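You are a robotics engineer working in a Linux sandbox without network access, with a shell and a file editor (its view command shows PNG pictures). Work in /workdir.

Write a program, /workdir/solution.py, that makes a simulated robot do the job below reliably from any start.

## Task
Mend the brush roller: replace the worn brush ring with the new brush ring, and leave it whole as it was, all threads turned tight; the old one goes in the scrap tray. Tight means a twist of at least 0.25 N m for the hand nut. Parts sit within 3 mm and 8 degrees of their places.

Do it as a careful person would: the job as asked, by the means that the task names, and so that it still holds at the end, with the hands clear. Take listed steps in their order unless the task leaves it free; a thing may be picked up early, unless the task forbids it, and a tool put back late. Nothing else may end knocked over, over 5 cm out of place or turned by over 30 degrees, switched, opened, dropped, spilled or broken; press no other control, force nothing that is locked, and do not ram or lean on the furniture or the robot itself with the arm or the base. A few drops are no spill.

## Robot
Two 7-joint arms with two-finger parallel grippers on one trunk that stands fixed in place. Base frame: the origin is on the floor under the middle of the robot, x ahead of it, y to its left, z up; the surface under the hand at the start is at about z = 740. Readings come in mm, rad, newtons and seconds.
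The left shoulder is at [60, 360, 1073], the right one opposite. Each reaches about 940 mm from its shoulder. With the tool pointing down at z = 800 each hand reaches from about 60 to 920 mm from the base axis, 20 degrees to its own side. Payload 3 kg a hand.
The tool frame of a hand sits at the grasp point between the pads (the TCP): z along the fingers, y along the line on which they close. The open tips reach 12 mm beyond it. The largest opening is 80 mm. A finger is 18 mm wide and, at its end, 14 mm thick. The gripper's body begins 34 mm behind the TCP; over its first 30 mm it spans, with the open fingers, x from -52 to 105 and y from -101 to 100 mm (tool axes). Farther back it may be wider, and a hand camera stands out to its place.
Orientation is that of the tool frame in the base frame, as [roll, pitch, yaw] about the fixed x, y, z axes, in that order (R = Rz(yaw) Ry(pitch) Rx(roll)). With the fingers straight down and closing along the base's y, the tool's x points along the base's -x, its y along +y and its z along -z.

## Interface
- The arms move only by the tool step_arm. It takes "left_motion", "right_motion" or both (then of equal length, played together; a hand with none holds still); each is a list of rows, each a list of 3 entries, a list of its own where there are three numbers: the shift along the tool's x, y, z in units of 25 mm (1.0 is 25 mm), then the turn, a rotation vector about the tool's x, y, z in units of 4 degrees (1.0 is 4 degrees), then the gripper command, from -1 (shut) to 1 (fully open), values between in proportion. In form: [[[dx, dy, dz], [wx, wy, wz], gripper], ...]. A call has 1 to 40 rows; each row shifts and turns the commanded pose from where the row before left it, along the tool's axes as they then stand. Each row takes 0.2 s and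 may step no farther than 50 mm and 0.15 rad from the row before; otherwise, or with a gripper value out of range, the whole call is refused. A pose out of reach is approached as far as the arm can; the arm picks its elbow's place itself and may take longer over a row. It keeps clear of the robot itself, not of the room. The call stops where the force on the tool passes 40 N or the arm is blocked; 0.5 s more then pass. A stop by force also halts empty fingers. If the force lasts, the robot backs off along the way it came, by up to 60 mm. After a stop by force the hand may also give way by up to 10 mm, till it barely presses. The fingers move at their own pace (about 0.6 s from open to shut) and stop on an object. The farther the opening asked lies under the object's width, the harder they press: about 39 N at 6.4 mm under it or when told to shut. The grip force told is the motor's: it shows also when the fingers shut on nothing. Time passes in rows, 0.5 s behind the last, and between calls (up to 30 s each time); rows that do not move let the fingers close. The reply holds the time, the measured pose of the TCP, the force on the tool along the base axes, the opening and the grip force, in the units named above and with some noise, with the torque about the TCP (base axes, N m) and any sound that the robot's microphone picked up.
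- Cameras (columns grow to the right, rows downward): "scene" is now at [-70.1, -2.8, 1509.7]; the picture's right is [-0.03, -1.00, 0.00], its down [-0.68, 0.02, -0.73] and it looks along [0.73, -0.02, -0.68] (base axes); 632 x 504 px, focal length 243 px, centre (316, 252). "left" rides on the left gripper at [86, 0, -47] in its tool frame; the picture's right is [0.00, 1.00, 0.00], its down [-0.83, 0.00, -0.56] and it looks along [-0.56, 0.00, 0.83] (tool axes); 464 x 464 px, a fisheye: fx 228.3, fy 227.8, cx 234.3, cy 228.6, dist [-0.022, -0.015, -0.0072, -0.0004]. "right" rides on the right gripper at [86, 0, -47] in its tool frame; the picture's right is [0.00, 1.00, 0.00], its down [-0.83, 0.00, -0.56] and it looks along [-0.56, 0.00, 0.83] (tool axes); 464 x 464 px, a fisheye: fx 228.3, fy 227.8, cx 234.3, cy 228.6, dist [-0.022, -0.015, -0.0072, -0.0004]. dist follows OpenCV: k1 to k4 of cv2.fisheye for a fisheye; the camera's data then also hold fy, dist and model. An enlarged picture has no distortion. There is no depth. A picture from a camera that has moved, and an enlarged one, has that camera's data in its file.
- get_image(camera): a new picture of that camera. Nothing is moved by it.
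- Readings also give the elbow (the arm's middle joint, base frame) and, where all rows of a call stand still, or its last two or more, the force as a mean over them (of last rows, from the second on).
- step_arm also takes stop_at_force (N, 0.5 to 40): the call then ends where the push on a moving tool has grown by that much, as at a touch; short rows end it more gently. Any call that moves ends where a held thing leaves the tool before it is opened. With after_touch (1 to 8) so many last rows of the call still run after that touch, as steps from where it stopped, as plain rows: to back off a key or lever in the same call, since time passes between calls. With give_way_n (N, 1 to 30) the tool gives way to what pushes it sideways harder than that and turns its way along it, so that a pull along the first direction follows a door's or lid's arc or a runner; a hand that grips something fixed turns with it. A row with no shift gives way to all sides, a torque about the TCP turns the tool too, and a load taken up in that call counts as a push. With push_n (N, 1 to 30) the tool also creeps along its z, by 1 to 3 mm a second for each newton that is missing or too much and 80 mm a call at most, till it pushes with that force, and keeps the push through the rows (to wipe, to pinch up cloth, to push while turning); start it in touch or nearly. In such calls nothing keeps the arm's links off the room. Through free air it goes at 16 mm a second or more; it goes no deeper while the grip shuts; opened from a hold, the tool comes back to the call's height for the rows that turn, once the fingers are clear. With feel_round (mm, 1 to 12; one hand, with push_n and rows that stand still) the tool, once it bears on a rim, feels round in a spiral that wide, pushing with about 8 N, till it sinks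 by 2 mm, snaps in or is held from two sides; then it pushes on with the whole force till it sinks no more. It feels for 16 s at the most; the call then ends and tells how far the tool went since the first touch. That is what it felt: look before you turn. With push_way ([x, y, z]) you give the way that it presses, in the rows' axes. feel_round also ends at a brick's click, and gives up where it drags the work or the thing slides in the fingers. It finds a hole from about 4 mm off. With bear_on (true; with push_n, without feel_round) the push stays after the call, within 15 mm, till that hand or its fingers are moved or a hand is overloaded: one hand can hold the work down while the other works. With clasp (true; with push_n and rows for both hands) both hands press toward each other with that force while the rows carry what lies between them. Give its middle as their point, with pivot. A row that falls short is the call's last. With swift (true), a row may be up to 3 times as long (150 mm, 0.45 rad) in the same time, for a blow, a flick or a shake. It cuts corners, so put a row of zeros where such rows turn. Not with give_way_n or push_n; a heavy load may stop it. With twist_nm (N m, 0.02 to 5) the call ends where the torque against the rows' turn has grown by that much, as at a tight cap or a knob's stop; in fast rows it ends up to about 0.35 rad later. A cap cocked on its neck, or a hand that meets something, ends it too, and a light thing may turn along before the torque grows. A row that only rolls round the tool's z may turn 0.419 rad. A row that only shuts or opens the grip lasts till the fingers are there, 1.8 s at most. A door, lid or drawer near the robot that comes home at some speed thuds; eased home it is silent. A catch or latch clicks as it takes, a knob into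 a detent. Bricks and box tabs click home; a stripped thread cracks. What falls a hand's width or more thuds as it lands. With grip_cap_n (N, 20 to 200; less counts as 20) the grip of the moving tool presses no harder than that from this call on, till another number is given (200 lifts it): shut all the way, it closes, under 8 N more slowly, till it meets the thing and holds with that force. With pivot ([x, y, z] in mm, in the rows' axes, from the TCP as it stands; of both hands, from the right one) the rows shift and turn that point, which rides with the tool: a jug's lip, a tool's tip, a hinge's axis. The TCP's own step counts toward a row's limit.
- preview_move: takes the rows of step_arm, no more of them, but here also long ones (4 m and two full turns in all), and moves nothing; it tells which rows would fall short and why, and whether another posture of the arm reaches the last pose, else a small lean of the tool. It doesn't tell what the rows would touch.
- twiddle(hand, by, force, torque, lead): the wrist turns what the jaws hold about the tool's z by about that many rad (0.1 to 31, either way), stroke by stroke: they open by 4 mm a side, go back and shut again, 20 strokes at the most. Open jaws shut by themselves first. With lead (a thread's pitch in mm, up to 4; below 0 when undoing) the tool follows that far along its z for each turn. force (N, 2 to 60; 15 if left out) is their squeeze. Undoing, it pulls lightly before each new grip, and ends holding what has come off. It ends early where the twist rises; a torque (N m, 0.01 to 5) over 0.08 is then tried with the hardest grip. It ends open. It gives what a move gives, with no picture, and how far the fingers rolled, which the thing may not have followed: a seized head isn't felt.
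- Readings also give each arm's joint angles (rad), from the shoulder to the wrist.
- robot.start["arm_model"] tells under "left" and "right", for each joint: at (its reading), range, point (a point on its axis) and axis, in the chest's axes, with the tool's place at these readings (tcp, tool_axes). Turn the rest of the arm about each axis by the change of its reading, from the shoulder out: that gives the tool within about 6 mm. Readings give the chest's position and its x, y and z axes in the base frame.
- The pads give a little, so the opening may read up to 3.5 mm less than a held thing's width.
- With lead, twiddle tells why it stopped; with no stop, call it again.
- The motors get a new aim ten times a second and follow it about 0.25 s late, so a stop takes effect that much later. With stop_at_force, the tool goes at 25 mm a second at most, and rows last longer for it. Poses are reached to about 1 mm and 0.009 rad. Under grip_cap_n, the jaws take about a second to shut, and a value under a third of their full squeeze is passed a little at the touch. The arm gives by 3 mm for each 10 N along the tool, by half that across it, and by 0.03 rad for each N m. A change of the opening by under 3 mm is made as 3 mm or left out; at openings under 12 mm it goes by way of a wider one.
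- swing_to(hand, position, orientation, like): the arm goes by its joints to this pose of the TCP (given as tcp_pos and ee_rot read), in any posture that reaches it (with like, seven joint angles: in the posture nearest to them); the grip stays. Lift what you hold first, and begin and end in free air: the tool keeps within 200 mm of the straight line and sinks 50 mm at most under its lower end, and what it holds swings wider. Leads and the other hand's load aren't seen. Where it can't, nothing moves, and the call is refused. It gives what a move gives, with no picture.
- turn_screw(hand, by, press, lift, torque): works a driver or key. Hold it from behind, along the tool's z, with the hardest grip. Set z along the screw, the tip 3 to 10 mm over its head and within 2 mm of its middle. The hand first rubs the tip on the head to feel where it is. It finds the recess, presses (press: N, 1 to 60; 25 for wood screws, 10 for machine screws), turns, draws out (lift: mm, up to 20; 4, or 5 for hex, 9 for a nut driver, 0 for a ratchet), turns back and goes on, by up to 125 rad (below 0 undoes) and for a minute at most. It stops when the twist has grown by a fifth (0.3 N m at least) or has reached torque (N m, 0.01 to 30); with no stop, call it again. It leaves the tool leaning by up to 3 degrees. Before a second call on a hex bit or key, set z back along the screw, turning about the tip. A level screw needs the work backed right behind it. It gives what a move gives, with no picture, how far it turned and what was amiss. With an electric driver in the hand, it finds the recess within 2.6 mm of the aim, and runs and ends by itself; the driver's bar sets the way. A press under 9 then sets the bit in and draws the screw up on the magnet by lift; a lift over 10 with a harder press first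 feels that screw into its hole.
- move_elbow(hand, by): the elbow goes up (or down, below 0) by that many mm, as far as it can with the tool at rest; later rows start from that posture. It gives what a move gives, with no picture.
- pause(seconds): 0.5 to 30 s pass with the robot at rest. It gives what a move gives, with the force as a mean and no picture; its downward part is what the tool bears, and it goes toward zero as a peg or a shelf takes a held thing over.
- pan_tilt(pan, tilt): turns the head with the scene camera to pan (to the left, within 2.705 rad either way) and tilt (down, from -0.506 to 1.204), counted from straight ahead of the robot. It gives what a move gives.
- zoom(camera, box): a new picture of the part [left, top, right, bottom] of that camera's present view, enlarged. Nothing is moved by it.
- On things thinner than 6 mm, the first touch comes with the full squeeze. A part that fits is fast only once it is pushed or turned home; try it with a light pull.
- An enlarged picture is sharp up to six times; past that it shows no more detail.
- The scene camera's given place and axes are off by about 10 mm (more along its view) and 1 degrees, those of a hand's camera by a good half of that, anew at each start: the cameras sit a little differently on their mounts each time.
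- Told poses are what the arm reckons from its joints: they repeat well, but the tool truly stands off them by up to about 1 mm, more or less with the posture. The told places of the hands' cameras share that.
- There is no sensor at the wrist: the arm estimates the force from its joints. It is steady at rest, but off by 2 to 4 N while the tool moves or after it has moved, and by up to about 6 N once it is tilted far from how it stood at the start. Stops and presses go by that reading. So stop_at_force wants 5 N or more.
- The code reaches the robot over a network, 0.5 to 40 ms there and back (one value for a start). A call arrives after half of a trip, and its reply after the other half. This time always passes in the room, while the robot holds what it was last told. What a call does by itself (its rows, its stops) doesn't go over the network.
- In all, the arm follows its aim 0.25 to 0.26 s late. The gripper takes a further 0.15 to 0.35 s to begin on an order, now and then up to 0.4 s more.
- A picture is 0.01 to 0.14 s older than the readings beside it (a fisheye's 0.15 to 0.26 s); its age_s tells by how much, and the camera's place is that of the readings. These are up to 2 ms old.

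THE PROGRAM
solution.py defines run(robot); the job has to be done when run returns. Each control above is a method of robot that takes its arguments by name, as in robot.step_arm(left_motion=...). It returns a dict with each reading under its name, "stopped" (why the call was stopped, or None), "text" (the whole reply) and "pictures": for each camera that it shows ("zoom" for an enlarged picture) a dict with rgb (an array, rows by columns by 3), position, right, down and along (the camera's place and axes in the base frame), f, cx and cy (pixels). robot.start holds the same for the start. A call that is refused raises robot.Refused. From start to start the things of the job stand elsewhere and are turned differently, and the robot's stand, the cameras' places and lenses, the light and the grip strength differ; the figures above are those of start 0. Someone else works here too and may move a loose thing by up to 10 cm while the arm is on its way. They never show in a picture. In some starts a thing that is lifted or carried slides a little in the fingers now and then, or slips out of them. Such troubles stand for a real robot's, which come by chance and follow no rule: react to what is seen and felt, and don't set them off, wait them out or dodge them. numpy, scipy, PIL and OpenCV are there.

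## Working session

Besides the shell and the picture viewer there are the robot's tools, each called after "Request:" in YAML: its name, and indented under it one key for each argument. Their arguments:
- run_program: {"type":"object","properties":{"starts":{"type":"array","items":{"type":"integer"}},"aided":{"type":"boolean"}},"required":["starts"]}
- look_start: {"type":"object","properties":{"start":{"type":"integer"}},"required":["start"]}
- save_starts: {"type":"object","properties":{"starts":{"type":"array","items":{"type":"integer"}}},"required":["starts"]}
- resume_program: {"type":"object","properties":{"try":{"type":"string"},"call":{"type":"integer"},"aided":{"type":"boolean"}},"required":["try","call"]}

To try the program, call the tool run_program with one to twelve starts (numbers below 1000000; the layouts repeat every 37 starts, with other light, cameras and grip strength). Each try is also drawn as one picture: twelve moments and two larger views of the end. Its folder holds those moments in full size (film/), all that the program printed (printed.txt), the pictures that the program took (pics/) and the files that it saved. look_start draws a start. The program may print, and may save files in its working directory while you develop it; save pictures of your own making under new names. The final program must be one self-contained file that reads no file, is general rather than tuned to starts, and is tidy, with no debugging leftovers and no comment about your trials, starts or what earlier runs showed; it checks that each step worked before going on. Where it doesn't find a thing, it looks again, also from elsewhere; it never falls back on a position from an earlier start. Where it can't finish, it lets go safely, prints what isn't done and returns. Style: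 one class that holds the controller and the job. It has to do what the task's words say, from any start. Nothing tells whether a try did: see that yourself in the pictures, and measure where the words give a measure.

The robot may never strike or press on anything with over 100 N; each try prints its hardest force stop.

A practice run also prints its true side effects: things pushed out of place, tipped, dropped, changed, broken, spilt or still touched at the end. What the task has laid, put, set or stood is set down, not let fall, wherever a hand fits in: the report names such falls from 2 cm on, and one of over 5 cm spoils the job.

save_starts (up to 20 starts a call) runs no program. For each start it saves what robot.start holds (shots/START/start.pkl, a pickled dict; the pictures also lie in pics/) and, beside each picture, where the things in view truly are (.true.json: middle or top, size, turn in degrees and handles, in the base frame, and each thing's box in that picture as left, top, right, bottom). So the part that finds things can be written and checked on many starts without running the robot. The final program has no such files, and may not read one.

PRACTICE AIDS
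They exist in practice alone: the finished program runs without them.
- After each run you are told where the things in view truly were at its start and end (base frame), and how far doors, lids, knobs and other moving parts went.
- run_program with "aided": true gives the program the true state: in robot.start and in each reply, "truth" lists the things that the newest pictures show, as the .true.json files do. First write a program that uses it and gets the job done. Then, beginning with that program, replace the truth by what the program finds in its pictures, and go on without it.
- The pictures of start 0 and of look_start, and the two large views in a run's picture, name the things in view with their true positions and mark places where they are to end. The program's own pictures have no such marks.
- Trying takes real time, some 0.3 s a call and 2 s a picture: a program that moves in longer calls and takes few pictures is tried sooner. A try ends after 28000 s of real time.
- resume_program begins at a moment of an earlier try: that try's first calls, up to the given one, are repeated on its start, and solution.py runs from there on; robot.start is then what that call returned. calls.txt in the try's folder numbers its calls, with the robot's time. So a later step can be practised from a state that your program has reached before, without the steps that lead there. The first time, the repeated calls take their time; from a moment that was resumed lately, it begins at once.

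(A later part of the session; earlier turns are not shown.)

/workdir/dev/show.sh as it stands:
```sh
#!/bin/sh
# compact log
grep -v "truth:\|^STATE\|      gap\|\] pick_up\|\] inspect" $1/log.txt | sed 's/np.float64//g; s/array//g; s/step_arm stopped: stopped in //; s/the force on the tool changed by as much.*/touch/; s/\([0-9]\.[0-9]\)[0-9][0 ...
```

Request:
run_program:
  starts: [2,23,25,26,27,28,29,30,31,32,33,35]
  aided: true

```text
start 2: the program ran to its end; ended at 1031 s after 363 calls; force stops 0; side effects: none; picture: runs/047_start2/film.png
truly, at the start (base frame, mm): brush ring middle [647.0, -60.0, 790.0], turned -90.0 degrees; brush ring middle [721.0, 229.0, 756.0], turned -131.0 degrees; brush ring middle [647.0, -60.0, 878.0], turned -90.0 degrees; end disc middle [647.0, -60.0, 902.0], turned -90.0 degrees; sprocket middle [647.0, -60.0, 920.0], turned -90.0 degrees; hand nut middle [647.0, -60.0, 941.0], turned -90.0 degrees; worn brush ring middle [647.0, -60.0, 834.0], turned -90.0 degrees; scrap tray top [653.0, -269.0, 744.0], turned -56.0 degrees; scrap tray middle [653.0, -269.0, 757.0], turned -56.0 degrees
truly, at the end (base frame, mm): brush ring middle [647.0, -60.0, 790.0], turned -90.0 degrees; spacer middle [646.0, -59.0, 812.0], turned -90.0 degrees; brush ring middle [647.0, -59.0, 834.0], turned -150.0 degrees; brush ring middle [647.0, -59.0, 878.0], turned -91.0 degrees; end disc middle [647.0, -59.0, 902.0], turned -89.0 degrees; sprocket middle [647.0, -60.0, 920.0], turned -90.0 degrees; hand nut middle [647.0, -60.0, 941.0], turned 160.0 degrees; worn brush ring middle [656.0, -267.0, 760.0], turned -90.0 degrees; scrap tray top [653.0, -269.0, 744.0], turned -56.0 degrees; air elbow middle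 [571.0, 480.0, 764.0], turned -90.0 degrees; air elbow middle [571.0, 432.0, 764.0], turned -90.0 degrees; soft finger middle [666.0, 524.0, 797.0], turned -90.0 degrees; screw and elbow holder middle [577.0, 500.0, 748.0], turned -90.0 degrees; soft finger middle [666.0, 466.0, 797.0], turned -90.0 degrees; electric cross screwdriver middle [766.0, 510.0, 899.0], turned -90.0 degrees; soft finger middle [666.0, 582.0, 797.0], turned -90.0 degrees
trying again: the hand nut slipped out of the fingers
trying again: the spacer slipped out of the fingers
trying again: the worn ring slipped out of the fingers
done: the roller has its new ring and the worn one is in the scrap tray
END 363 calls, clock 1031.3 cpu 27

start 23: the program ran to its end; ended at 999 s after 331 calls; force stops 0; side effects: none; picture: runs/047_start23/film.png
truly, at the start (base frame, mm): brush ring middle [597.0, 90.0, 790.0], turned -90.0 degrees; brush ring middle [523.0, 257.0, 756.0], turned 47.0 degrees; brush ring middle [597.0, 90.0, 878.0], turned -90.0 degrees; end disc middle [597.0, 90.0, 902.0], turned -90.0 degrees; sprocket middle [597.0, 90.0, 920.0], turned -90.0 degrees; hand nut middle [597.0, 90.0, 941.0], turned -90.0 degrees; worn brush ring middle [597.0, 90.0, 834.0], turned -90.0 degrees; scrap tray top [723.0, -211.0, 744.0], turned -108.0 degrees
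truly, at the end (base frame, mm): brush ring middle [597.0, 90.0, 790.0], turned -90.0 degrees; brush ring middle [597.0, 90.0, 834.0], turned 29.0 degrees; brush ring middle [597.0, 90.0, 878.0], turned -90.0 degrees; end disc middle [597.0, 90.0, 902.0], turned -90.0 degrees; sprocket middle [597.0, 90.0, 920.0], turned -90.0 degrees; hand nut middle [597.0, 90.0, 941.0], turned -142.0 degrees; worn brush ring middle [727.0, -213.0, 760.0], turned -86.0 degrees; scrap tray top [723.0, -211.0, 744.0], turned -108.0 degrees; air elbow middle [521.0, 582.0, 764.0], turned -90.0 degrees; soft finger middle [616.0, 558.0, 797.0], turned -90.0 degrees; air elbow middle [521.0, 630.0, 764.0], turned -90.0 degrees; soft finger middle [616.0, 616.0, 797.0], turned -90.0 degrees; electric cross screwdriver middle [716.0, 660.0, 899.0], turned -90.0 degrees; soft finger middle [616.0, 674.0, 797.0], turned -90.0 degrees; screw and elbow holder middle [527.0, 650.0, 748.0], turned -90.0 degrees
done: the roller has its new ring and the worn one is in the scrap tray
END 331 calls, clock 998.7 cpu 27

start 25: the program ran to its end; ended at 976 s after 332 calls; force stops 0; side effects: none; picture: runs/047_start25/film.png
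truly, at the start (base frame, mm): brush ring middle [647.0, 90.0, 790.0], turned -90.0 degrees; brush ring middle [743.0, 296.0, 756.0], turned -79.0 degrees; brush ring middle [647.0, 90.0, 878.0], turned -90.0 degrees; end disc middle [647.0, 90.0, 902.0], turned -90.0 degrees; sprocket middle [647.0, 90.0, 920.0], turned -90.0 degrees; hand nut middle [647.0, 90.0, 941.0], turned -90.0 degrees; worn brush ring middle [647.0, 90.0, 834.0], turned -90.0 degrees; scrap tray top [619.0, -213.0, 744.0], turned -88.0 degrees; scrap tray middle [619.0, -213.0, 757.0], turned -88.0 degrees
truly, at the end (base frame, mm): brush ring middle [647.0, 90.0, 790.0], turned -90.0 degrees; brush ring middle [647.0, 91.0, 834.0], turned -150.0 degrees; brush ring middle [647.0, 91.0, 878.0], turned -90.0 degrees; end disc middle [648.0, 90.0, 902.0], turned -91.0 degrees; sprocket middle [647.0, 90.0, 920.0], turned -89.0 degrees; hand nut middle [647.0, 90.0, 941.0], turned -136.0 degrees; worn brush ring middle [621.0, -213.0, 760.0], turned -90.0 degrees; scrap tray top [619.0, -213.0, 744.0], turned -88.0 degrees; air elbow middle [571.0, 582.0, 764.0], turned -90.0 degrees; air elbow middle [571.0, 630.0, 764.0], turned -90.0 degrees; soft finger middle [666.0, 558.0, 797.0], turned -90.0 degrees; soft finger middle [666.0, 616.0, 797.0], turned -90.0 degrees
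done: the roller has its new ring and the worn one is in the scrap tray
END 332 calls, clock 976.4 cpu 27

start 26: the program ran to its end; ended at 1001 s after 330 calls; force stops 0; side effects: none; picture: runs/047_start26/film.png
truly, at the start (base frame, mm): brush ring middle [647.0, 40.0, 790.0], turned -90.0 degrees; brush ring middle [640.0, 221.0, 756.0], turned -35.0 degrees; brush ring middle [647.0, 40.0, 878.0], turned -90.0 degrees; end disc middle [647.0, 40.0, 902.0], turned -90.0 degrees; sprocket middle [647.0, 40.0, 920.0], turned -90.0 degrees; hand nut middle [647.0, 40.0, 941.0], turned -90.0 degrees; worn brush ring middle [647.0, 40.0, 834.0], turned -90.0 degrees; scrap tray top [683.0, -153.0, 744.0], turned -93.0 degrees
truly, at the end (base frame, mm): brush ring middle [647.0, 40.0, 790.0], turned -90.0 degrees; spacer middle [647.0, 40.0, 812.0], turned -90.0 degrees; brush ring middle [647.0, 40.0, 834.0], turned -89.0 degrees; brush ring middle [647.0, 40.0, 878.0], turned -90.0 degrees; end disc middle [648.0, 41.0, 902.0], turned -90.0 degrees; sprocket middle [647.0, 41.0, 920.0], turned -90.0 degrees; hand nut middle [647.0, 40.0, 941.0], turned -143.0 degrees; worn brush ring middle [685.0, -156.0, 760.0], turned -90.0 degrees; scrap tray top [683.0, -153.0, 744.0], turned -93.0 degrees; air elbow middle [571.0, 532.0, 764.0], turned -90.0 degrees; air elbow middle [571.0, 580.0, 764.0], turned -90.0 degrees; soft finger middle [666.0, 508.0, 797.0], turned -90.0 degrees; soft finger middle [666.0, 566.0, 797.0], turned -90.0 degrees; screw and elbow holder middle [577.0, 600.0, 748.0], turned -90.0 degrees; soft finger middle [666.0, 624.0, 797.0], turned -90.0 degrees; electric cross screwdriver middle [766.0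, 610.0, 899.0], turned -90.0 degrees
done: the roller has its new ring and the worn one is in the scrap tray
END 330 calls, clock 1001.0 cpu 28

start 27: the program ran to its end; ended at 1008 s after 331 calls; force stops 0; side effects: none; picture: runs/047_start27/film.png
truly, at the start (base frame, mm): brush ring middle [697.0, 40.0, 790.0], turned -90.0 degrees; brush ring middle [666.0, 235.0, 756.0], turned -35.0 degrees; brush ring middle [697.0, 40.0, 878.0], turned -90.0 degrees; end disc middle [697.0, 40.0, 902.0], turned -90.0 degrees; sprocket middle [697.0, 40.0, 920.0], turned -90.0 degrees; hand nut middle [697.0, 40.0, 941.0], turned -90.0 degrees; worn brush ring middle [697.0, 40.0, 834.0], turned -90.0 degrees; scrap tray top [793.0, -227.0, 744.0], turned -84.0 degrees
truly, at the end (base frame, mm): brush ring middle [697.0, 40.0, 790.0], turned -90.0 degrees; brush ring middle [697.0, 40.0, 834.0], turned -89.0 degrees; brush ring middle [697.0, 40.0, 878.0], turned -89.0 degrees; end disc middle [697.0, 40.0, 902.0], turned -90.0 degrees; sprocket middle [697.0, 40.0, 920.0], turned -90.0 degrees; hand nut middle [697.0, 40.0, 941.0], turned -21.0 degrees; worn brush ring middle [793.0, -228.0, 760.0], turned -150.0 degrees; scrap tray top [793.0, -227.0, 744.0], turned -84.0 degrees; air elbow middle [621.0, 532.0, 764.0], turned -90.0 degrees; air elbow middle [621.0, 580.0, 764.0], turned -90.0 degrees
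done: the roller has its new ring and the worn one is in the scrap tray
END 331 calls, clock 1008.2 cpu 27

start 28: the program ran to its end; ended at 1132 s after 354 calls; force stops 0; side effects: none; picture: runs/047_start28/film.png
truly, at the start (base frame, mm): brush ring middle [747.0, 40.0, 790.0], turned -90.0 degrees; brush ring middle [704.0, 201.0, 756.0], turned -49.0 degrees; brush ring middle [747.0, 40.0, 878.0], turned -90.0 degrees; end disc middle [747.0, 40.0, 902.0], turned -90.0 degrees; sprocket middle [747.0, 40.0, 920.0], turned -90.0 degrees; hand nut middle [747.0, 40.0, 941.0], turned -90.0 degrees; worn brush ring middle [747.0, 40.0, 834.0], turned -90.0 degrees; scrap tray top [805.0, -287.0, 744.0], turned -98.0 degrees
truly, at the end (base frame, mm): brush ring middle [747.0, 40.0, 790.0], turned -90.0 degrees; spacer middle [747.0, 40.0, 812.0], turned -90.0 degrees; brush ring middle [747.0, 41.0, 834.0], turned -30.0 degrees; brush ring middle [747.0, 40.0, 878.0], turned -89.0 degrees; end disc middle [747.0, 41.0, 902.0], turned -90.0 degrees; sprocket middle [747.0, 41.0, 920.0], turned -90.0 degrees; hand nut middle [747.0, 40.0, 941.0], turned 105.0 degrees; worn brush ring middle [807.0, -290.0, 760.0], turned -86.0 degrees; scrap tray top [805.0, -287.0, 744.0], turned -98.0 degrees
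trying again: the hand nut slipped out of the fingers
trying again: the hand nut does not come off
done: the roller has its new ring and the worn one is in the scrap tray
END 354 calls, clock 1131.9 cpu 28

start 29: the program ran to its end; ended at 1098 s after 383 calls; force stops 0; side effects: none; picture: runs/047_start29/film.png
truly, at the start (base frame, mm): brush ring middle [697.0, -110.0, 790.0], turned -90.0 degrees; brush ring middle [735.0, 130.0, 756.0], turned -77.0 degrees; brush ring middle [697.0, -110.0, 878.0], turned -90.0 degrees; end disc middle [697.0, -110.0, 902.0], turned -90.0 degrees; sprocket middle [697.0, -110.0, 920.0], turned -90.0 degrees; hand nut middle [697.0, -110.0, 941.0], turned -90.0 degrees; worn brush ring middle [697.0, -110.0, 834.0], turned -90.0 degrees; scrap tray top [777.0, -320.0, 744.0], turned -95.0 degrees; scrap tray middle [777.0, -320.0, 757.0], turned -95.0 degrees
truly, at the end (base frame, mm): brush ring middle [697.0, -110.0, 790.0], turned -90.0 degrees; spacer middle [697.0, -110.0, 812.0], turned -90.0 degrees; brush ring middle [697.0, -110.0, 834.0], turned -90.0 degrees; spacer middle [697.0, -111.0, 856.0], turned -90.0 degrees; brush ring middle [697.0, -110.0, 878.0], turned -91.0 degrees; end disc middle [697.0, -111.0, 902.0], turned -90.0 degrees; sprocket middle [697.0, -110.0, 920.0], turned -90.0 degrees; hand nut middle [697.0, -110.0, 941.0], turned 35.0 degrees; worn brush ring middle [778.0, -318.0, 760.0], turned -91.0 degrees; scrap tray top [777.0, -320.0, 744.0], turned -95.0 degrees; air elbow middle [621.0, 430.0, 764.0], turned -90.0 degrees
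trying again: the new ring is not seen clearly by the left hand
done: the roller has its new ring and the worn one is in the scrap tray
END 383 calls, clock 1097.8 cpu 31

start 30: the program ran to its end; ended at 1043 s after 356 calls; force stops 0; side effects: none; picture: runs/047_start30/film.png
truly, at the start (base frame, mm): brush ring middle [747.0, -10.0, 790.0], turned -90.0 degrees; brush ring middle [669.0, 147.0, 756.0], turned 178.0 degrees; brush ring middle [747.0, -10.0, 878.0], turned -90.0 degrees; end disc middle [747.0, -10.0, 902.0], turned -90.0 degrees; sprocket middle [747.0, -10.0, 920.0], turned -90.0 degrees; hand nut middle [747.0, -10.0, 941.0], turned -90.0 degrees; worn brush ring middle [747.0, -10.0, 834.0], turned -90.0 degrees; scrap tray top [753.0, -337.0, 744.0], turned -99.0 degrees; soft finger middle [766.0, 458.0, 797.0], turned -90.0 degrees; air elbow middle [671.0, 482.0, 764.0], turned -90.0 degrees
truly, at the end (base frame, mm): brush ring middle [747.0, -10.0, 790.0], turned -90.0 degrees; spacer middle [747.0, -10.0, 812.0], turned -90.0 degrees; brush ring middle [748.0, -10.0, 834.0], turned 150.0 degrees; brush ring middle [747.0, -10.0, 878.0], turned -90.0 degrees; end disc middle [747.0, -10.0, 902.0], turned -90.0 degrees; sprocket middle [747.0, -10.0, 920.0], turned -90.0 degrees; hand nut middle [747.0, -10.0, 941.0], turned -148.0 degrees; worn brush ring middle [754.0, -338.0, 760.0], turned -90.0 degrees; scrap tray top [753.0, -337.0, 744.0], turned -99.0 degrees
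trying again: the new ring slipped out of the fingers
trying again: the end disc slipped out of the fingers
done: the roller has its new ring and the worn one is in the scrap tray
END 356 calls, clock 1043.4 cpu 29

start 31: the program ran to its end; ended at 679 s after 249 calls; force stops 0; side effects: none; picture: runs/047_start31/film.png
truly, at the start (base frame, mm): brush ring middle [697.0, -110.0, 790.0], turned -90.0 degrees; brush ring middle [745.0, 224.0, 756.0], turned -131.0 degrees; brush ring middle [697.0, -110.0, 878.0], turned -90.0 degrees; end disc middle [697.0, -110.0, 902.0], turned -90.0 degrees; sprocket middle [697.0, -110.0, 920.0], turned -90.0 degrees; hand nut middle [697.0, -110.0, 941.0], turned -90.0 degrees; worn brush ring middle [697.0, -110.0, 834.0], turned -90.0 degrees; scrap tray top [672.0, -288.0, 744.0], turned -94.0 degrees; scrap tray middle [672.0, -288.0, 757.0], turned -94.0 degrees; soft finger middle [716.0, 358.0, 797.0], turned -90.0 degrees
truly, at the end (base frame, mm): brush ring middle [697.0, -110.0, 790.0], turned -90.0 degrees; spacer middle [697.0, -110.0, 812.0], turned -90.0 degrees; brush ring middle [815.0, 165.0, 756.0], turned -128.0 degrees; spacer middle [436.0, -263.0, 746.0], turned -81.0 degrees; brush ring middle [416.0, -40.0, 756.0], turned -90.0 degrees; end disc middle [537.0, 17.0, 748.0], turned -90.0 degrees; sprocket middle [477.0, -181.0, 750.0], turned -83.0 degrees; hand nut middle [497.0, -100.0, 751.0], turned 88.0 degrees; worn brush ring middle [673.0, -289.0, 760.0], turned -85.0 degrees; scrap tray top [672.0, -288.0, 744.0], turned -94.0 degrees; air elbow middle [621.0, 430.0, 764.0], turned -90.0 degrees
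trying again: the top ring slipped out of the fingers
trying again: the new ring is not seen clearly by the left hand
trying again: the new ring is not seen clearly by the left hand
trying again: the new ring is not seen clearly by the left hand
~~~~~^^^^^^^^^^^^^^^^^^^^^^^^^^^^^^^^^^^^^^^^^^^^^^^^^^^^^^
  File "solution.py", line 320, in lose
    raise Trouble(f"the {name} {how}")
          ~~~~~~~^^^^^^^^^^^^^^^^^^^^^
  File "solution.py", line 1505, in _count
    if _seen[text] > (1 if "nut is not seen in its place" in text else 3): raise KeyboardInterrupt(text)
                                                                           ^^^^^^^^^^^^^^^^^^^^^^^^^^^^^
KeyboardInterrupt: the new ring is not seen clearly by the left hand

END 249 calls, clock 678.7 cpu 28

start 32: the program ran to its end; ended at 1142 s after 398 calls; force stops 0; side effects: none; picture: runs/047_start32/film.png
truly, at the start (base frame, mm): brush ring middle [697.0, 90.0, 790.0], turned -90.0 degrees; brush ring middle [644.0, 458.0, 756.0], turned -178.0 degrees; brush ring middle [697.0, 90.0, 878.0], turned -90.0 degrees; end disc middle [697.0, 90.0, 902.0], turned -90.0 degrees; sprocket middle [697.0, 90.0, 920.0], turned -90.0 degrees; hand nut middle [697.0, 90.0, 941.0], turned -90.0 degrees; worn brush ring middle [697.0, 90.0, 834.0], turned -90.0 degrees; scrap tray top [731.0, -228.0, 744.0], turned -85.0 degrees; scrap tray middle [731.0, -228.0, 757.0], turned -85.0 degrees
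truly, at the end (base frame, mm): brush ring middle [697.0, 90.0, 790.0], turned -90.0 degrees; brush ring middle [697.0, 90.0, 834.0], turned -89.0 degrees; brush ring middle [697.0, 90.0, 878.0], turned -89.0 degrees; end disc middle [698.0, 91.0, 902.0], turned -90.0 degrees; sprocket middle [697.0, 91.0, 920.0], turned -89.0 degrees; hand nut middle [697.0, 90.0, 941.0], turned -147.0 degrees; worn brush ring middle [732.0, -228.0, 760.0], turned -95.0 degrees; scrap tray top [731.0, -228.0, 744.0], turned -85.0 degrees; air elbow middle [621.0, 582.0, 764.0], turned -90.0 degrees
trying again: the worn ring is not seen clearly by the right hand
done: the roller has its new ring and the worn one is in the scrap tray
END 398 calls, clock 1142.2 cpu 33

start 33: the program ran to its end; ended at 1195 s after 499 calls; force stops 0; side effects: none; picture: runs/047_start33/film.png
truly, at the start (base frame, mm): brush ring middle [597.0, -10.0, 790.0], turned -90.0 degrees; brush ring middle [592.0, 164.0, 756.0], turned 10.0 degrees; brush ring middle [597.0, -10.0, 878.0], turned -90.0 degrees; end disc middle [597.0, -10.0, 902.0], turned -90.0 degrees; sprocket middle [597.0, -10.0, 920.0], turned -90.0 degrees; hand nut middle [597.0, -10.0, 941.0], turned -90.0 degrees; worn brush ring middle [597.0, -10.0, 834.0], turned -90.0 degrees; scrap tray top [770.0, -274.0, 744.0], turned -120.0 degrees
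truly, at the end (base frame, mm): brush ring middle [597.0, -10.0, 790.0], turned -90.0 degrees; spacer middle [597.0, -10.0, 812.0], turned -90.0 degrees; brush ring middle [592.0, 164.0, 756.0], turned 10.0 degrees; spacer middle [597.0, -10.0, 856.0], turned -89.0 degrees; brush ring middle [414.0, 11.0, 756.0], turned -152.0 degrees; end disc middle [418.0, 120.0, 748.0], turned -91.0 degrees; sprocket middle [418.0, -101.0, 750.0], turned -90.0 degrees; hand nut middle [368.0, -37.0, 751.0], turned 102.0 degrees; worn brush ring middle [597.0, -10.0, 834.0], turned -89.0 degrees; scrap tray top [770.0, -274.0, 744.0], turned -120.0 degrees; air elbow middle [521.0, 530.0, 764.0], turned -90.0 degrees; electric cross screwdriver middle [716.0, 560.0, 899.0], turned -90.0 degrees; air elbow middle [521.0, 482.0, 764.0], turned -90.0 degrees; soft finger middle [616.0, 516.0, 797.0], turned -90.0 degrees; soft finger middle [616.0, 574.0, 797.0], turned -90.0 degrees; soft finger middle [616.0, 458.0, 797.0], turned -90.0 degrees
trying again: the top ring slipped out of the fingers
trying again: the upturned top ring was missed by the jaws
trying again: the upturned top ring slipped out of the fingers
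trying again: the upturned top ring is not where it lay
trying again: the upturned top ring was missed by the jaws
trying again: the upturned top ring slipped out of the fingers
trying again: the upturned top ring slipped out of the fingers
stopped, as the upturned top ring was missed by the jaws; not done: take off the top ring, take off the spacer, take off the worn ring, measure the shaft, scrap the worn ring, put on the new ring, put on the spacer, put on the top ring, put on the end disc, put on the sprocket, put on the hand nut, check that the worn ring is still in the tray
END 499 calls, clock 1195.0 cpu 72

start 35: the program ran to its end; ended at 978 s after 314 calls; force stops 0; side effects: none; picture: runs/047_start35/film.png
truly, at the start (base frame, mm): brush ring middle [747.0, 40.0, 790.0], turned -90.0 degrees; brush ring middle [722.0, 272.0, 756.0], turned -164.0 degrees; brush ring middle [747.0, 40.0, 878.0], turned -90.0 degrees; end disc middle [747.0, 40.0, 902.0], turned -90.0 degrees; sprocket middle [747.0, 40.0, 920.0], turned -90.0 degrees; hand nut middle [747.0, 40.0, 941.0], turned -90.0 degrees; worn brush ring middle [747.0, 40.0, 834.0], turned -90.0 degrees; scrap tray top [723.0, -185.0, 744.0], turned -125.0 degrees
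truly, at the end (base frame, mm): brush ring middle [747.0, 40.0, 790.0], turned -90.0 degrees; brush ring middle [747.0, 40.0, 834.0], turned 150.0 degrees; spacer middle [747.0, 40.0, 856.0], turned -90.0 degrees; brush ring middle [748.0, 40.0, 878.0], turned -90.0 degrees; end disc middle [748.0, 40.0, 902.0], turned -89.0 degrees; sprocket middle [747.0, 40.0, 920.0], turned -89.0 degrees; hand nut middle [747.0, 40.0, 941.0], turned -148.0 degrees; worn brush ring middle [723.0, -184.0, 760.0], turned -90.0 degrees; scrap tray top [723.0, -185.0, 744.0], turned -125.0 degrees
done: the roller has its new ring and the worn one is in the scrap tray
END 314 calls, clock 978.1 cpu 26
```

```bash
cd /workdir; sh dev/show.sh runs/047_start31 170 | awk '/put_on new ring/{f=1} f' | grep -v "touch$" | head -40; echo ======; sh dev/show.sh runs/047_start29 170 | awk '/put_on new ring/{f=1} f' | grep -v "touch$" | head -20; echo =====;  sh dev/show.sh runs/047_start32 170 | awk '/\] scrap/{f=1} f' | grep -v "touch$" | head -28; echo =====;  sh dev/show.sh runs/047_start28 170 | awk '/take_off hand/{f=1} f' | head -40
```

```text
[176 t=524] put_on new ring
[177 t=530] calibrate left new ring [736.7 227.5 772.1]
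 inspect TROUBLE the new ring is not seen clearly by the left hand
 pick_up TROUBLE the new ring is not seen clearly by the left hand
 put_on TROUBLE the new ring is not seen clearly by the left hand
PRINT trying again: the new ring is not seen clearly by the left hand
[200 t=577] search new ring [736.7 227.5 772.1]
[202 t=581] candidates left new ring [736.7 227.5 772.1]
 -> [([808.7, 166.5, 772.1]), ([807.7, 166.5, 772.1]), ([808.7, 165.5, 756.1])] cpu 1.1
[203 t=581] examine new ring [808.7 166.5 772.1]
[205 t=587] sight left new ring [808.7 166.5 772.1] 30 xyzwt
 -> [813.2 163.3 761.7] yaw 22.1 tilt [-1.1 0.3] score 0.95 ERR [ -1.8 -1.7 -10.3] yawerr 0.1 truetilt 0 cpu 0.5 share 1.00
[206 t=587] sight left upturned new ring [808.7 166.5 772.1] 30 xyzwt
 -> [813.5 163.3 760.3] yaw 22.9 tilt [-7.2 11.8] score 0.55 ERR [ -1.5 -1.7 -11.7] yawerr 0.9 truetilt 0 cpu 0.3 share 1.00
 -> True cpu 0.9
[207 t=587] put_on new ring
[207 t=587] calibrate left new ring [813.2 163.3 772.1]
 inspect TROUBLE the new ring is not seen clearly by the left hand
 pick_up TROUBLE the new ring is not seen clearly by the left hand
 put_on TROUBLE the new ring is not seen clearly by the left hand
PRINT trying again: the new ring is not seen clearly by the left hand
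[216 t=607] search new ring [813.2 163.3 772.1]
[218 t=615] candidates left new ring [813.2 163.3 772.1]
 -> [([812.2, 160.3, 772.1]), ([812.2, 161.3, 772.1]), ([811.2, 161.3, 756.1])] cpu 1.0
[219 t=615] examine new ring [812.2 160.3 772.1]
[221 t=619] sight left new ring [812.2 160.3 772.1] 30 xyzwt
 -> [813.1 163.5 762.2] yaw 21.9 tilt [-1.1 0.2] score 0.95 ERR [-1.9 -1.5 -9.8] yawerr -0.1 truetilt 0 cpu 0.4 share 1.00
[222 t=619] sight left upturned new ring [812.2 160.3 772.1] 30 xyzwt
 -> [813.1 165.1 751.9] yaw 22.0 tilt [-10.4 0.6] score 0.61 ERR [ -1.9 0.1 -20.1] yawerr -0.0 truetilt 0 cpu 0.3 share 1.00
 -> True cpu 0.8
[223 t=619] put_on new ring
[223 t=619] calibrate left new ring [813.1 163.5 772.1]
 inspect TROUBLE the new ring is not seen clearly by the left hand
 pick_up TROUBLE the new ring is not seen clearly by the left hand
 put_on TROUBLE the new ring is not seen clearly by the left hand
PRINT trying again: the new ring is not seen clearly by the left hand
[232 t=639] search new ring [813.1 163.5 772.1]
[234 t=648] candidates left new ring [813.1 163.5 772.1]
 -> [([812.1, 160.5, 772.1]), ([812.1, 161.5, 772.1]), ([811.1, 161.5, 756.1])] cpu 0.9
[235 t=648] examine new ring [812.1 160.5 772.1]
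======
[172 t=506] put_on new ring
[173 t=513] calibrate left new ring [723.7 138.1 771.7]
 inspect TROUBLE the new ring is not seen clearly by the left hand
 pick_up TROUBLE the new ring is not seen clearly by the left hand
 put_on TROUBLE the new ring is not seen clearly by the left hand
PRINT trying again: the new ring is not seen clearly by the left hand
[200 t=564] search new ring [723.7 138.1 771.7]
[203 t=581] candidates right new ring [723.7 138.1 771.7]
 -> [([655.7, 97.1, 771.7]), ([657.7, 97.1, 771.7]), ([655.7, 98.1, 755.7]), ([655.7, 158.1, 755.7])] cpu 0.9
[204 t=581] examine new ring [655.7 97.1 771.7]
[207 t=595] sight right new ring [655.7 97.1 771.7] 30 xyzwt
 -> [655.5 96.9 773.3] yaw 13.9 tilt [0.3 0.1] score 0.88 ERR [-1.5 0.9 1.3] yawerr -0.1 truetilt 0 cpu 0.4 share 1.00
[208 t=595] sight right upturned new ring [655.7 97.1 771.7] 30 xyzwt
 -> [656. 94.7 764.7] yaw 13.2 tilt [10. 1.] score 0.68 ERR [-1. -1.3 -7.3] yawerr -0.8 truetilt 0 cpu 0.3 share 1.00
 -> True cpu 0.8
[209 t=595] put_on new ring
[211 t=606] calibrate left new ring [655.5 96.9 771.7]
 -> [657.3 96.2 773.5] mount [-1.8 -0.4 1.6 -0.2 -0.1 -0.1] true (([657., 96., 772.]), -76.0, 0)
[245 t=675] sight left new ring [655.5 96.9 771.7]
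 -> [658.3 96.7 771.7] yaw 13.6 tilt [0. 0.] score 0.80 ERR [ 1.3 0.7 -0.3] yawerr -0.4 truetilt 0 cpu 0.3 share 0.99
=====
[148 t=472] scrap
[150 t=479] calibrate right worn ring [ 497.3 -179.6 772.3]
 inspect TROUBLE the worn ring is not seen clearly by the right hand
 pick_up TROUBLE the worn ring is not seen clearly by the right hand
 scrap TROUBLE the worn ring is not seen clearly by the right hand
PRINT trying again: the worn ring is not seen clearly by the right hand
[186 t=545] search worn ring [ 497.3 -179.6 772.3]
[189 t=558] candidates left worn ring [ 497.3 -179.6 772.3]
 -> [([ 409.3, -171.6, 772.3]), ([ 411.3, -172.6, 772.3]), ([ 407.3, -175.6, 756.3])] cpu 1.0
[190 t=558] examine worn ring [ 409.3 -171.6 772.3]
[192 t=563] sight left worn ring [ 409.3 -171.6 772.3] 30 xyzwt
 -> [ 409.3 -171.7 770.9] yaw 2.7 tilt [-0.4 0.4] score 1.00 ERR [ 0.3 1.3 -1.1] yawerr -0.3 truetilt 0 cpu 0.5 share 1.00
[193 t=563] sight left upturned worn ring [ 409.3 -171.6 772.3] 30 xyzwt
 -> [ 409.9 -171.3 768.6] yaw 2.7 tilt [-3.1 13.4] score 0.53 ERR [ 0.9 1.7 -3.4] yawerr -0.3 truetilt 0 cpu 0.3 share 1.00
 -> True cpu 0.9
[194 t=563] scrap
[196 t=575] calibrate right worn ring [ 409.3 -171.7 772.3]
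 -> [ 410.3 -173.8 772.4] mount [-4.8 0.4 -1.8 0. -0.1 0.4] true (([ 409., -173., 772.]), -87.0, 0)
[233 t=649] sight right worn ring [ 409.3 -171.7 772.3]
 -> [ 410.5 -174. 772.3] yaw 2.8 tilt [0. 0.] score 0.83 ERR [ 1.5 -1. 0.3] yawerr -0.2 truetilt 0 cpu 0.3 share 1.00
[234 t=649] grasp worn ring right 182.7 0
[239 t=658] look_for_tray right 180.0 0
 -> Place(top=([ 733.1, -228.9, 744.3]), yaw=96, tilt=([0., 0.]), score=1.4) [([731.0, -228.0, 744.0], -85.0)]
[242 t=664] set_down [ 733.1 -228.9 776.3] right 180.0 0
[249 t=677] sight right worn ring [ 733.1 -228.9 776.3]
 -> [ 733.7 -229.3 776.3] yaw -5.6 tilt [0. 0.] score 0.89 ERR [ 1.7 -1.3 0.3] yawerr -0.6 truetilt 0 cpu 0.3 share 0.48
[250 t=677] look_for_tray right 180.0 0
 -> Place(top=([ 733.1, -228.9, 744.3]), yaw=96, tilt=([0., 0.]), score=1.1) [([731.0, -228.0, 744.0], -85.0)]
=====
[21 t=40] take_off hand nut
[21 t=40] find_on_shaft hand nut
[22 t=51] sight left hand nut [747.8 42. 952.3] 6 xyzw
 -> [747.1 42. 953.9] yaw -0.1 tilt [0. 0.] score 0.72 ERR [0.1 2. 1.4] yawerr -0.1 truetilt 0 cpu 0.2 share 1.00
[23 t=51] sight left hand nut [747.1 42. 952.3]
 -> [748.7 41.9 952.3] yaw -0.4 tilt [0. 0.] score 0.62 ERR [ 1.7 1.9 -0.2] yawerr -0.4 truetilt 0 cpu 0.2 share 1.00
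[24 t=51] unscrew
 [29 t=246] twiddle stopped: it has come off its thread and is still held
[30 t=248] park left
[31 t=249] set_down [547.8 40. 762.3] left -180.0 0.0
 SLIP at [748.0, 41.9, 1005.6] [399.3, -520.2, 1143.7] 30.4 80.2
 [32 t=250] row 2 (left hand): the held thing left the tool; the commanded pose is now the measured one
 set_down TROUBLE the hand nut slipped out of the fingers
 park TROUBLE the hand nut slipped out of the fingers
 take_off TROUBLE the hand nut slipped out of the fingers
PRINT trying again: the hand nut slipped out of the fingers
[34 t=253] find_on_shaft hand nut
[35 t=258] sight left hand nut [747.8 42. 952.3] 6 xyzw
 -> None; true (([747. , 40. , 961.5]), -7.0, 0)
[36 t=258] sight left hand nut [747.8 42. 961.3] 6 xyzwt
 -> [746.9 41.7 963. ] yaw 22.5 tilt [0.3 0.5] score 0.85 ERR [-0.1 1.7 1.5] yawerr -0.5 truetilt 0 cpu 0.2 share 1.00
[37 t=258] sight left hand nut [747.8 42. 970.3] 6 xyzwt
 -> [746.3 41.8 963.7] yaw 22.5 tilt [0.3 0.9] score 0.84 ERR [-0.7 1.8 2.2] yawerr -0.5 truetilt 0 cpu 0.2 share 1.00
[38 t=258] take_off hand nut
[38 t=258] find_on_shaft hand nut
[39 t=259] sight left hand nut [747.8 42. 952.3] 6 xyzw
 -> None; true (([747. , 40. , 961.5]), -7.0, 0)
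[40 t=259] sight left hand nut [747.8 42. 961.3] 6 xyzwt
 -> [746.8 41.8 963.2] yaw 22.4 tilt [0.3 0.6] score 0.84 ERR [-0.2 1.8 1.7] yawerr -0.6 truetilt 0 cpu 0.2 share 1.00
[41 t=259] sight left hand nut [747.8 42. 970.3] 6 xyzwt
 -> [746.7 41.8 963.2] yaw 22.5 tilt [0.3 0.6] score 0.84 ERR [-0.3 1.8 1.7] yawerr -0.5 truetilt 0 cpu 0.2 share 1.00
[42 t=259] sight left hand nut [746.8 41.8 963.2]
 -> [746.8 41.8 963.2] yaw 22.3 tilt [0. 0.] score 0.82 ERR [-0.2 1.8 1.7] yawerr -0.7 truetilt 0 cpu 0.1 share 1.00
[43 t=259] unscrew
 [47 t=374] twiddle stopped: the grip shut on nothing
 [48 t=376] twiddle stopped: the jaws are shut, and hold nothing
 [49 t=378] twiddle stopped: the jaws are shut, and hold nothing
 unscrew TROUBLE the hand nut does not come off
 take_off TROUBLE the hand nut does not come off
PRINT trying again: the hand nut does not come off
```

```bash
cd /workdir && sed 's/np.float64//g; s/array//g; s/step_arm stopped: stopped in //; s/the force on the tool changed by as much.*/touch/; s/\([0-9]\.[0-9]\)[0-9][0-9][0-9]*/\1/g; s/  */ /g' runs/047_start33/log.txt | grep -v "truth:\|\] pick_up\|TROUBLE\|\] search\|\] candid\|\] examine\|\] check_nei\|\] turn_over" | awk '/take_off top/{f=1} f' | cut -c1-170 | head -120
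```

```text
[91 t=351] take_off top ring
[91 t=351] find_on_shaft top ring
[93 t=357] sight right top ring [598. -10.6 893.9] 6 xyzw
 -> [598.2 -10.2 895.4] yaw -0.2 tilt [0. 0.] score 0.81 ERR [ 1.2 -0.2 1.4] yawerr -0.2 truetilt 0 cpu 0.3 share 1.00
[94 t=357] grasp top ring right 90.0 55
 gap [80.0, 41.3]
[99 t=366] park right
[100 t=370] set_down [318. 40. 771.9] right 90.0 55.0
 SLIP at [399.5, 520.0, 1143.9] [469.4, 9.1, 1005.4] 80.0 31.3
 [102 t=372] row 6 (right hand): the held thing left the tool; the commanded pose is now the measured one
PRINT trying again: the top ring slipped out of the fingers
 -> [([426.5, 27.4, 771.9]), ([426.5, 27.4, 771.9]), ([425.5, 24.4, 755.9]), ([485.5, 24.4, 755.9]), ([425.5, 84.4, 755.9])] cpu 1.0
[108 t=384] sight right top ring [426.5 27.4 771.9] 30 xyzwt
 -> [427.3 27.5 775.4] yaw 7.5 tilt [-1.5 1.6] score 0.49 ERR [ 2.3 2.5 -1.6] yawerr 0.5 truetilt 165 cpu 0.4 share 0.98
[109 t=384] sight right upturned top ring [426.5 27.4 771.9] 30 xyzwt
 -> [426.9 28.3 777.8] yaw 6.5 tilt [-13.3 4.5] score 0.93 ERR [1.9 3.3 0.8] yawerr -0.5 truetilt 165 cpu 0.3 share 1.00
[146 t=446] fit_solid top ring [426.5 27.4 771.9]
 -> Place(top=([427.5, 29.8, 784.1]), yaw=0.0, tilt=([-13.6, 2.7]), score=(0.9)) cpu 6.0
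 -> True cpu 8.1
[146 t=446] stand_up upturned top ring
[146 t=446] grasp upturned top ring right 249.0 43.0 8.0
[157 t=486] sight right new ring [586. 165.4 771.9]
 -> [593.1 163.5 771.9] yaw -20.1 tilt [0. 0.] score 0.86 ERR [ 1.1 -0.5 -0.1] yawerr -0.1 truetilt 0 cpu 0.4 share 1.00
[158 t=486] sight right hand nut [399.9 -20.5 762.9]
 -> [401.1 -23.7 762.9] yaw -2.4 tilt [0. 0.] score 0.79 ERR [ 0.1 -0.7 0.4] yawerr -0.4 truetilt 0 cpu 0.2 share 0.70
[159 t=486] sight right sprocket [ 419. -101.7 759.9]
 -> None; true (([ 418., -101., 760.]), -90.0, 0)
[160 t=486] sight right end disc [419.4 118.8 755.9]
 -> [419.1 119.3 755.9] yaw 0.0 tilt [0. 0.] score 0.86 ERR [ 1.1 -0.7 -0.1] yawerr 0.0 truetilt 0 cpu 0.1 share 1.00
PRINT trying again: the upturned top ring was missed by the jaws
 -> [([ 418. , -101.7, 759.9]), ([ 418. , -101.7, 759.9]), ([447. , 22.3, 749.9]), ([ 419. , -101.7, 749.9])] cpu 1.1
[166 t=494] sight right sprocket [ 418. -101.7 759.9] 30 xyzwt
 -> [ 419.2 -101.6 761.5] yaw -0.7 tilt [-0.4 -0.2] score 0.89 ERR [ 1.2 -0.6 1.5] yawerr -0.7 truetilt 0 cpu 0.3 share 1.00
[167 t=494] sight right upturned sprocket [ 418. -101.7 759.9] 30 xyzwt
 -> [ 419.1 -101.7 760.1] yaw -0.3 tilt [0.5 0.5] score 0.60 ERR [ 1.1 -0.7 0.1] yawerr -0.3 truetilt 0 cpu 0.2 share 0.97
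 -> True cpu 0.5
 -> [([443.3, 14.8, 771.9]), ([444.3, 15.8, 771.9]), ([443.3, 11.8, 755.9]), ([441.3, 71.8, 755.9])] cpu 1.0
[174 t=505] sight right top ring [443.3 14.8 771.9] 30 xyzwt
 -> [444.1 14.7 773.2] yaw -7.0 tilt [2.9 0.4] score 0.48 ERR [ 4.1 0.7 -2.8] yawerr 1.0 truetilt 167 cpu 0.4 share 0.99
[175 t=505] sight right upturned top ring [443.3 14.8 771.9] 30 xyzwt
 -> [443.3 15.8 777.5] yaw -9.1 tilt [-7. 11.3] score 0.92 ERR [3.3 1.8 1.5] yawerr -1.1 truetilt 167 cpu 0.3 share 0.98
[195 t=546] fit_solid top ring [443.3 14.8 771.9]
 -> Place(top=([436.9, 11.4, 744.4]), yaw=0.0, tilt=([ 85.3, -144. ]), score=(0.8)) cpu 5.2
 -> True cpu 7.2
[195 t=546] stand_up upturned top ring
[195 t=546] grasp upturned top ring right 391.0 22.5 -12.4
 gap [80.0, 33.1]
[203 t=578] park right
[203 t=578] set_down [298. 140. 771.9] right 99.9 35.0
 SLIP at [400.0, 520.0, 1143.5] [457.6, -9.0, 814.3] 80.0 0.0
 [204 t=580] row 2 (right hand): the held thing left the tool; the commanded pose is now the measured one
PRINT trying again: the upturned top ring slipped out of the fingers
 -> [([426.9, 25.8, 771.9]), ([427.9, 25.8, 771.9]), ([424.9, 23.8, 755.9]), ([484.9, 23.8, 755.9]), ([424.9, 83.8, 755.9])] cpu 1.0
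[213 t=608] sight right top ring [426.9 25.8 771.9] 30 xyzwt
 -> [428.1 24.3 772.3] yaw -10.2 tilt [2. 1.1] score 0.48 ERR [ 3.1 1.3 -3.7] yawerr 0.8 truetilt 169 cpu 0.4 share 0.99
[214 t=608] sight right upturned top ring [426.9 25.8 771.9] 30 xyzwt
 -> [427.2 25.4 777. ] yaw -11.8 tilt [-8.4 6.5] score 0.94 ERR [2.2 2.4 1. ] yawerr -0.8 truetilt 169 cpu 0.3 share 0.99
[248 t=666] fit_solid top ring [426.9 25.8 771.9]
 -> Place(top=([428.5, 26.3, 783.1]), yaw=0.0, tilt=([-7.9, 4.5]), score=(0.8)) cpu 3.2
 -> True cpu 5.0
[248 t=666] inspect upturned top ring left -130.9 35
[250 t=678] calibrate left upturned top ring [428.3 25.2 779.8]
 -> [426.4 26.4 776.6] mount [ 0.4 -1.1 -2.5 0.4 0.2 -0.1] true (([425., 23., 776.]), -101.0, 169)
[286 t=743] sight left upturned top ring [428.3 25.2 779.8]
 -> [426.8 27.1 779.8] yaw -11.2 tilt [0. 0.] score 0.27 ERR [1.8 4.1 3.8] yawerr -0.2 truetilt 169 cpu 0.2 share 0.87
PRINT trying again: the upturned top ring is not where it lay
 -> [([428.3, 25.2, 771.9]), ([428.3, 26.2, 771.9]), ([428.3, 23.2, 755.9]), ([428.3, 83.2, 755.9]), ([488.3, 21.2, 755.9])] cpu 0.8
[294 t=762] sight right top ring [428.3 25.2 771.9] 30 xyzwt
 -> [427.8 24.7 774.3] yaw -10.2 tilt [0.7 0.7] score 0.50 ERR [ 2.8 1.7 -1.7] yawerr 0.8 truetilt 169 cpu 0.3 share 0.99
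[295 t=762] sight right upturned top ring [428.3 25.2 771.9] 30 xyzwt
 -> [427.2 25.4 777.1] yaw -12.2 tilt [-8.4 6.5] score 0.94 ERR [2.2 2.4 1.1] yawerr -1.2 truetilt 169 cpu 0.2 share 1.00
[329 t=820] fit_solid top ring [428.3 25.2 771.9]
 -> Place(top=([427.9, 26.8, 783.3]), yaw=0.0, tilt=([-9.5, 4.3]), score=(0.9)) cpu 3.7
 -> True cpu 5.2
[329 t=820] stand_up upturned top ring
[329 t=820] grasp upturned top ring right 233.3 41.4 6.4
[340 t=856] sight right new ring [586. 165.4 771.9]
 -> [593. 163.8 771.9] yaw -20.2 tilt [0. 0.] score 0.86 ERR [ 1. -0.2 -0.1] yawerr -0.2 truetilt 0 cpu 0.3 share 1.00
[341 t=856] sight right hand nut [399.9 -20.5 762.9]
 -> None; true (([390. , -32. , 762.5]), 91.0, 0)
[342 t=856] sight right end disc [419.4 118.8 755.9]
 -> [418.9 119.5 755.9] yaw 0.0 tilt [0. 0.] score 0.90 ERR [ 0.9 -0.5 -0.1] yawerr 0.0 truetilt 0 cpu 0.1 share 1.00
[343 t=856] sight right sprocket [ 419.2 -101.6 759.9]
 -> [ 418. -101.7 759.9] yaw -0.4 tilt [0. 0.] score 0.33 ERR [-0. -0.7 -0.1] yawerr -0.4 truetilt 0 cpu 0.1 share 1.00
PRINT trying again: the upturned top ring was missed by the jaws
 -> [([390.9, -32.5, 762.9]), ([389.9, -34.5, 751.4])] cpu 0.8
[349 t=863] sight right hand nut [390.9 -32.5 762.9] 30 xyzwt
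 -> [391.3 -33.8 763.3] yaw 0.9 tilt [-0.2 1.1] score 0.87 ERR [ 1.3 -1.8 0.8] yawerr -0.1 truetilt 0 cpu 0.2 share 0.92
[350 t=863] sight right upturned hand nut [390.9 -32.5 762.9] 30 xyzwt
 -> None; true (([390. , -32. , 762.5]), 91.0, 0)
 -> True cpu 0.4
 -> [([440. , 6. , 771.9]), ([440. , 6. , 771.9]), ([438. , 3. , 755.9]), ([438. , 63. , 755.9]), ([498. , 3. , 755.9])] cpu 0.8
[357 t=873] sight right top ring [440. 6. 771.9] 30 xyzwt
 -> [439.9 6.1 772.1] yaw -7.5 tilt [ 3.8 -0.2] score 0.46 ERR [ 3.9 0.1 -3.9] yawerr 2.5 truetilt 168 cpu 0.3 share 0.99
[358 t=873] sight right upturned top ring [440. 6. 771.9] 30 xyzwt
 -> [439. 7.1 777.2] yaw -9.5 tilt [-6.3 10.5] score 0.92 ERR [3. 1.1 1.2] yawerr 0.5 truetilt 168 cpu 0.2 share 0.98
[378 t=914] fit_solid top ring [440. 6. 771.9]
 -> Place(top=([441.2, 8.6, 783.2]), yaw=0.0, tilt=([-7. , 11.3]), score=(0.8)) cpu 3.3
 -> True cpu 4.9
[378 t=914] stand_up upturned top ring
[378 t=914] grasp upturned top ring right 391.0 24.0 -10.9
 gap [80.0, 33.5]
[386 t=944] park right
[386 t=944] set_down [298. 140. 771.9] right 100.3 35.0
 SLIP at [399.7, 519.3, 1146.4] [452.6, -17.6, 819.0] 80.0 0.0
 [387 t=946] row 3 (right hand): the held thing left the tool; the commanded pose is now the measured one
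PRINT trying again: the upturned top ring slipped out of the fingers
 -> [([412. , 21.2, 771.9]), ([412. , 21.2, 771.9]), ([410. , 19.2, 755.9]), ([470. , 17.2, 755.9])] cpu 1.0
[396 t=973] sight right top ring [412. 21.2 771.9] 30 xyzwt
 -> [412.4 20.1 776.2] yaw -14.3 tilt [-1.9 0.1] score 0.52 ERR [2.4 2.1 0.2] yawerr 1.7 truetilt 167 cpu 0.4 share 0.98
[397 t=973] sight right upturned top ring [412. 21.2 771.9] 30 xyzwt
 -> [411.7 20.7 777.5] yaw -15.6 tilt [-11.2 3.9] score 0.94 ERR [1.7 2.7 1.5] yawerr 0.4 truetilt 167 cpu 0.3 share 1.00
[430 t=1029] fit_solid top ring [412. 21.2 771.9]
 -> Place(top=([410.7, 14.6, 743.6]), yaw=0.0, tilt=([163.9, -46. ]), score=(0.8)) cpu 3.8
 -> True cpu 5.8
[430 t=1029] stand_up upturned top ring
[430 t=1029] grasp upturned top ring right 263.9 41.1 6.1
 gap [80.0, 33.3]
[437 t=1056] park right
[437 t=1056] set_down [ 478. -200. 771.9] right 98.8 35.0
```

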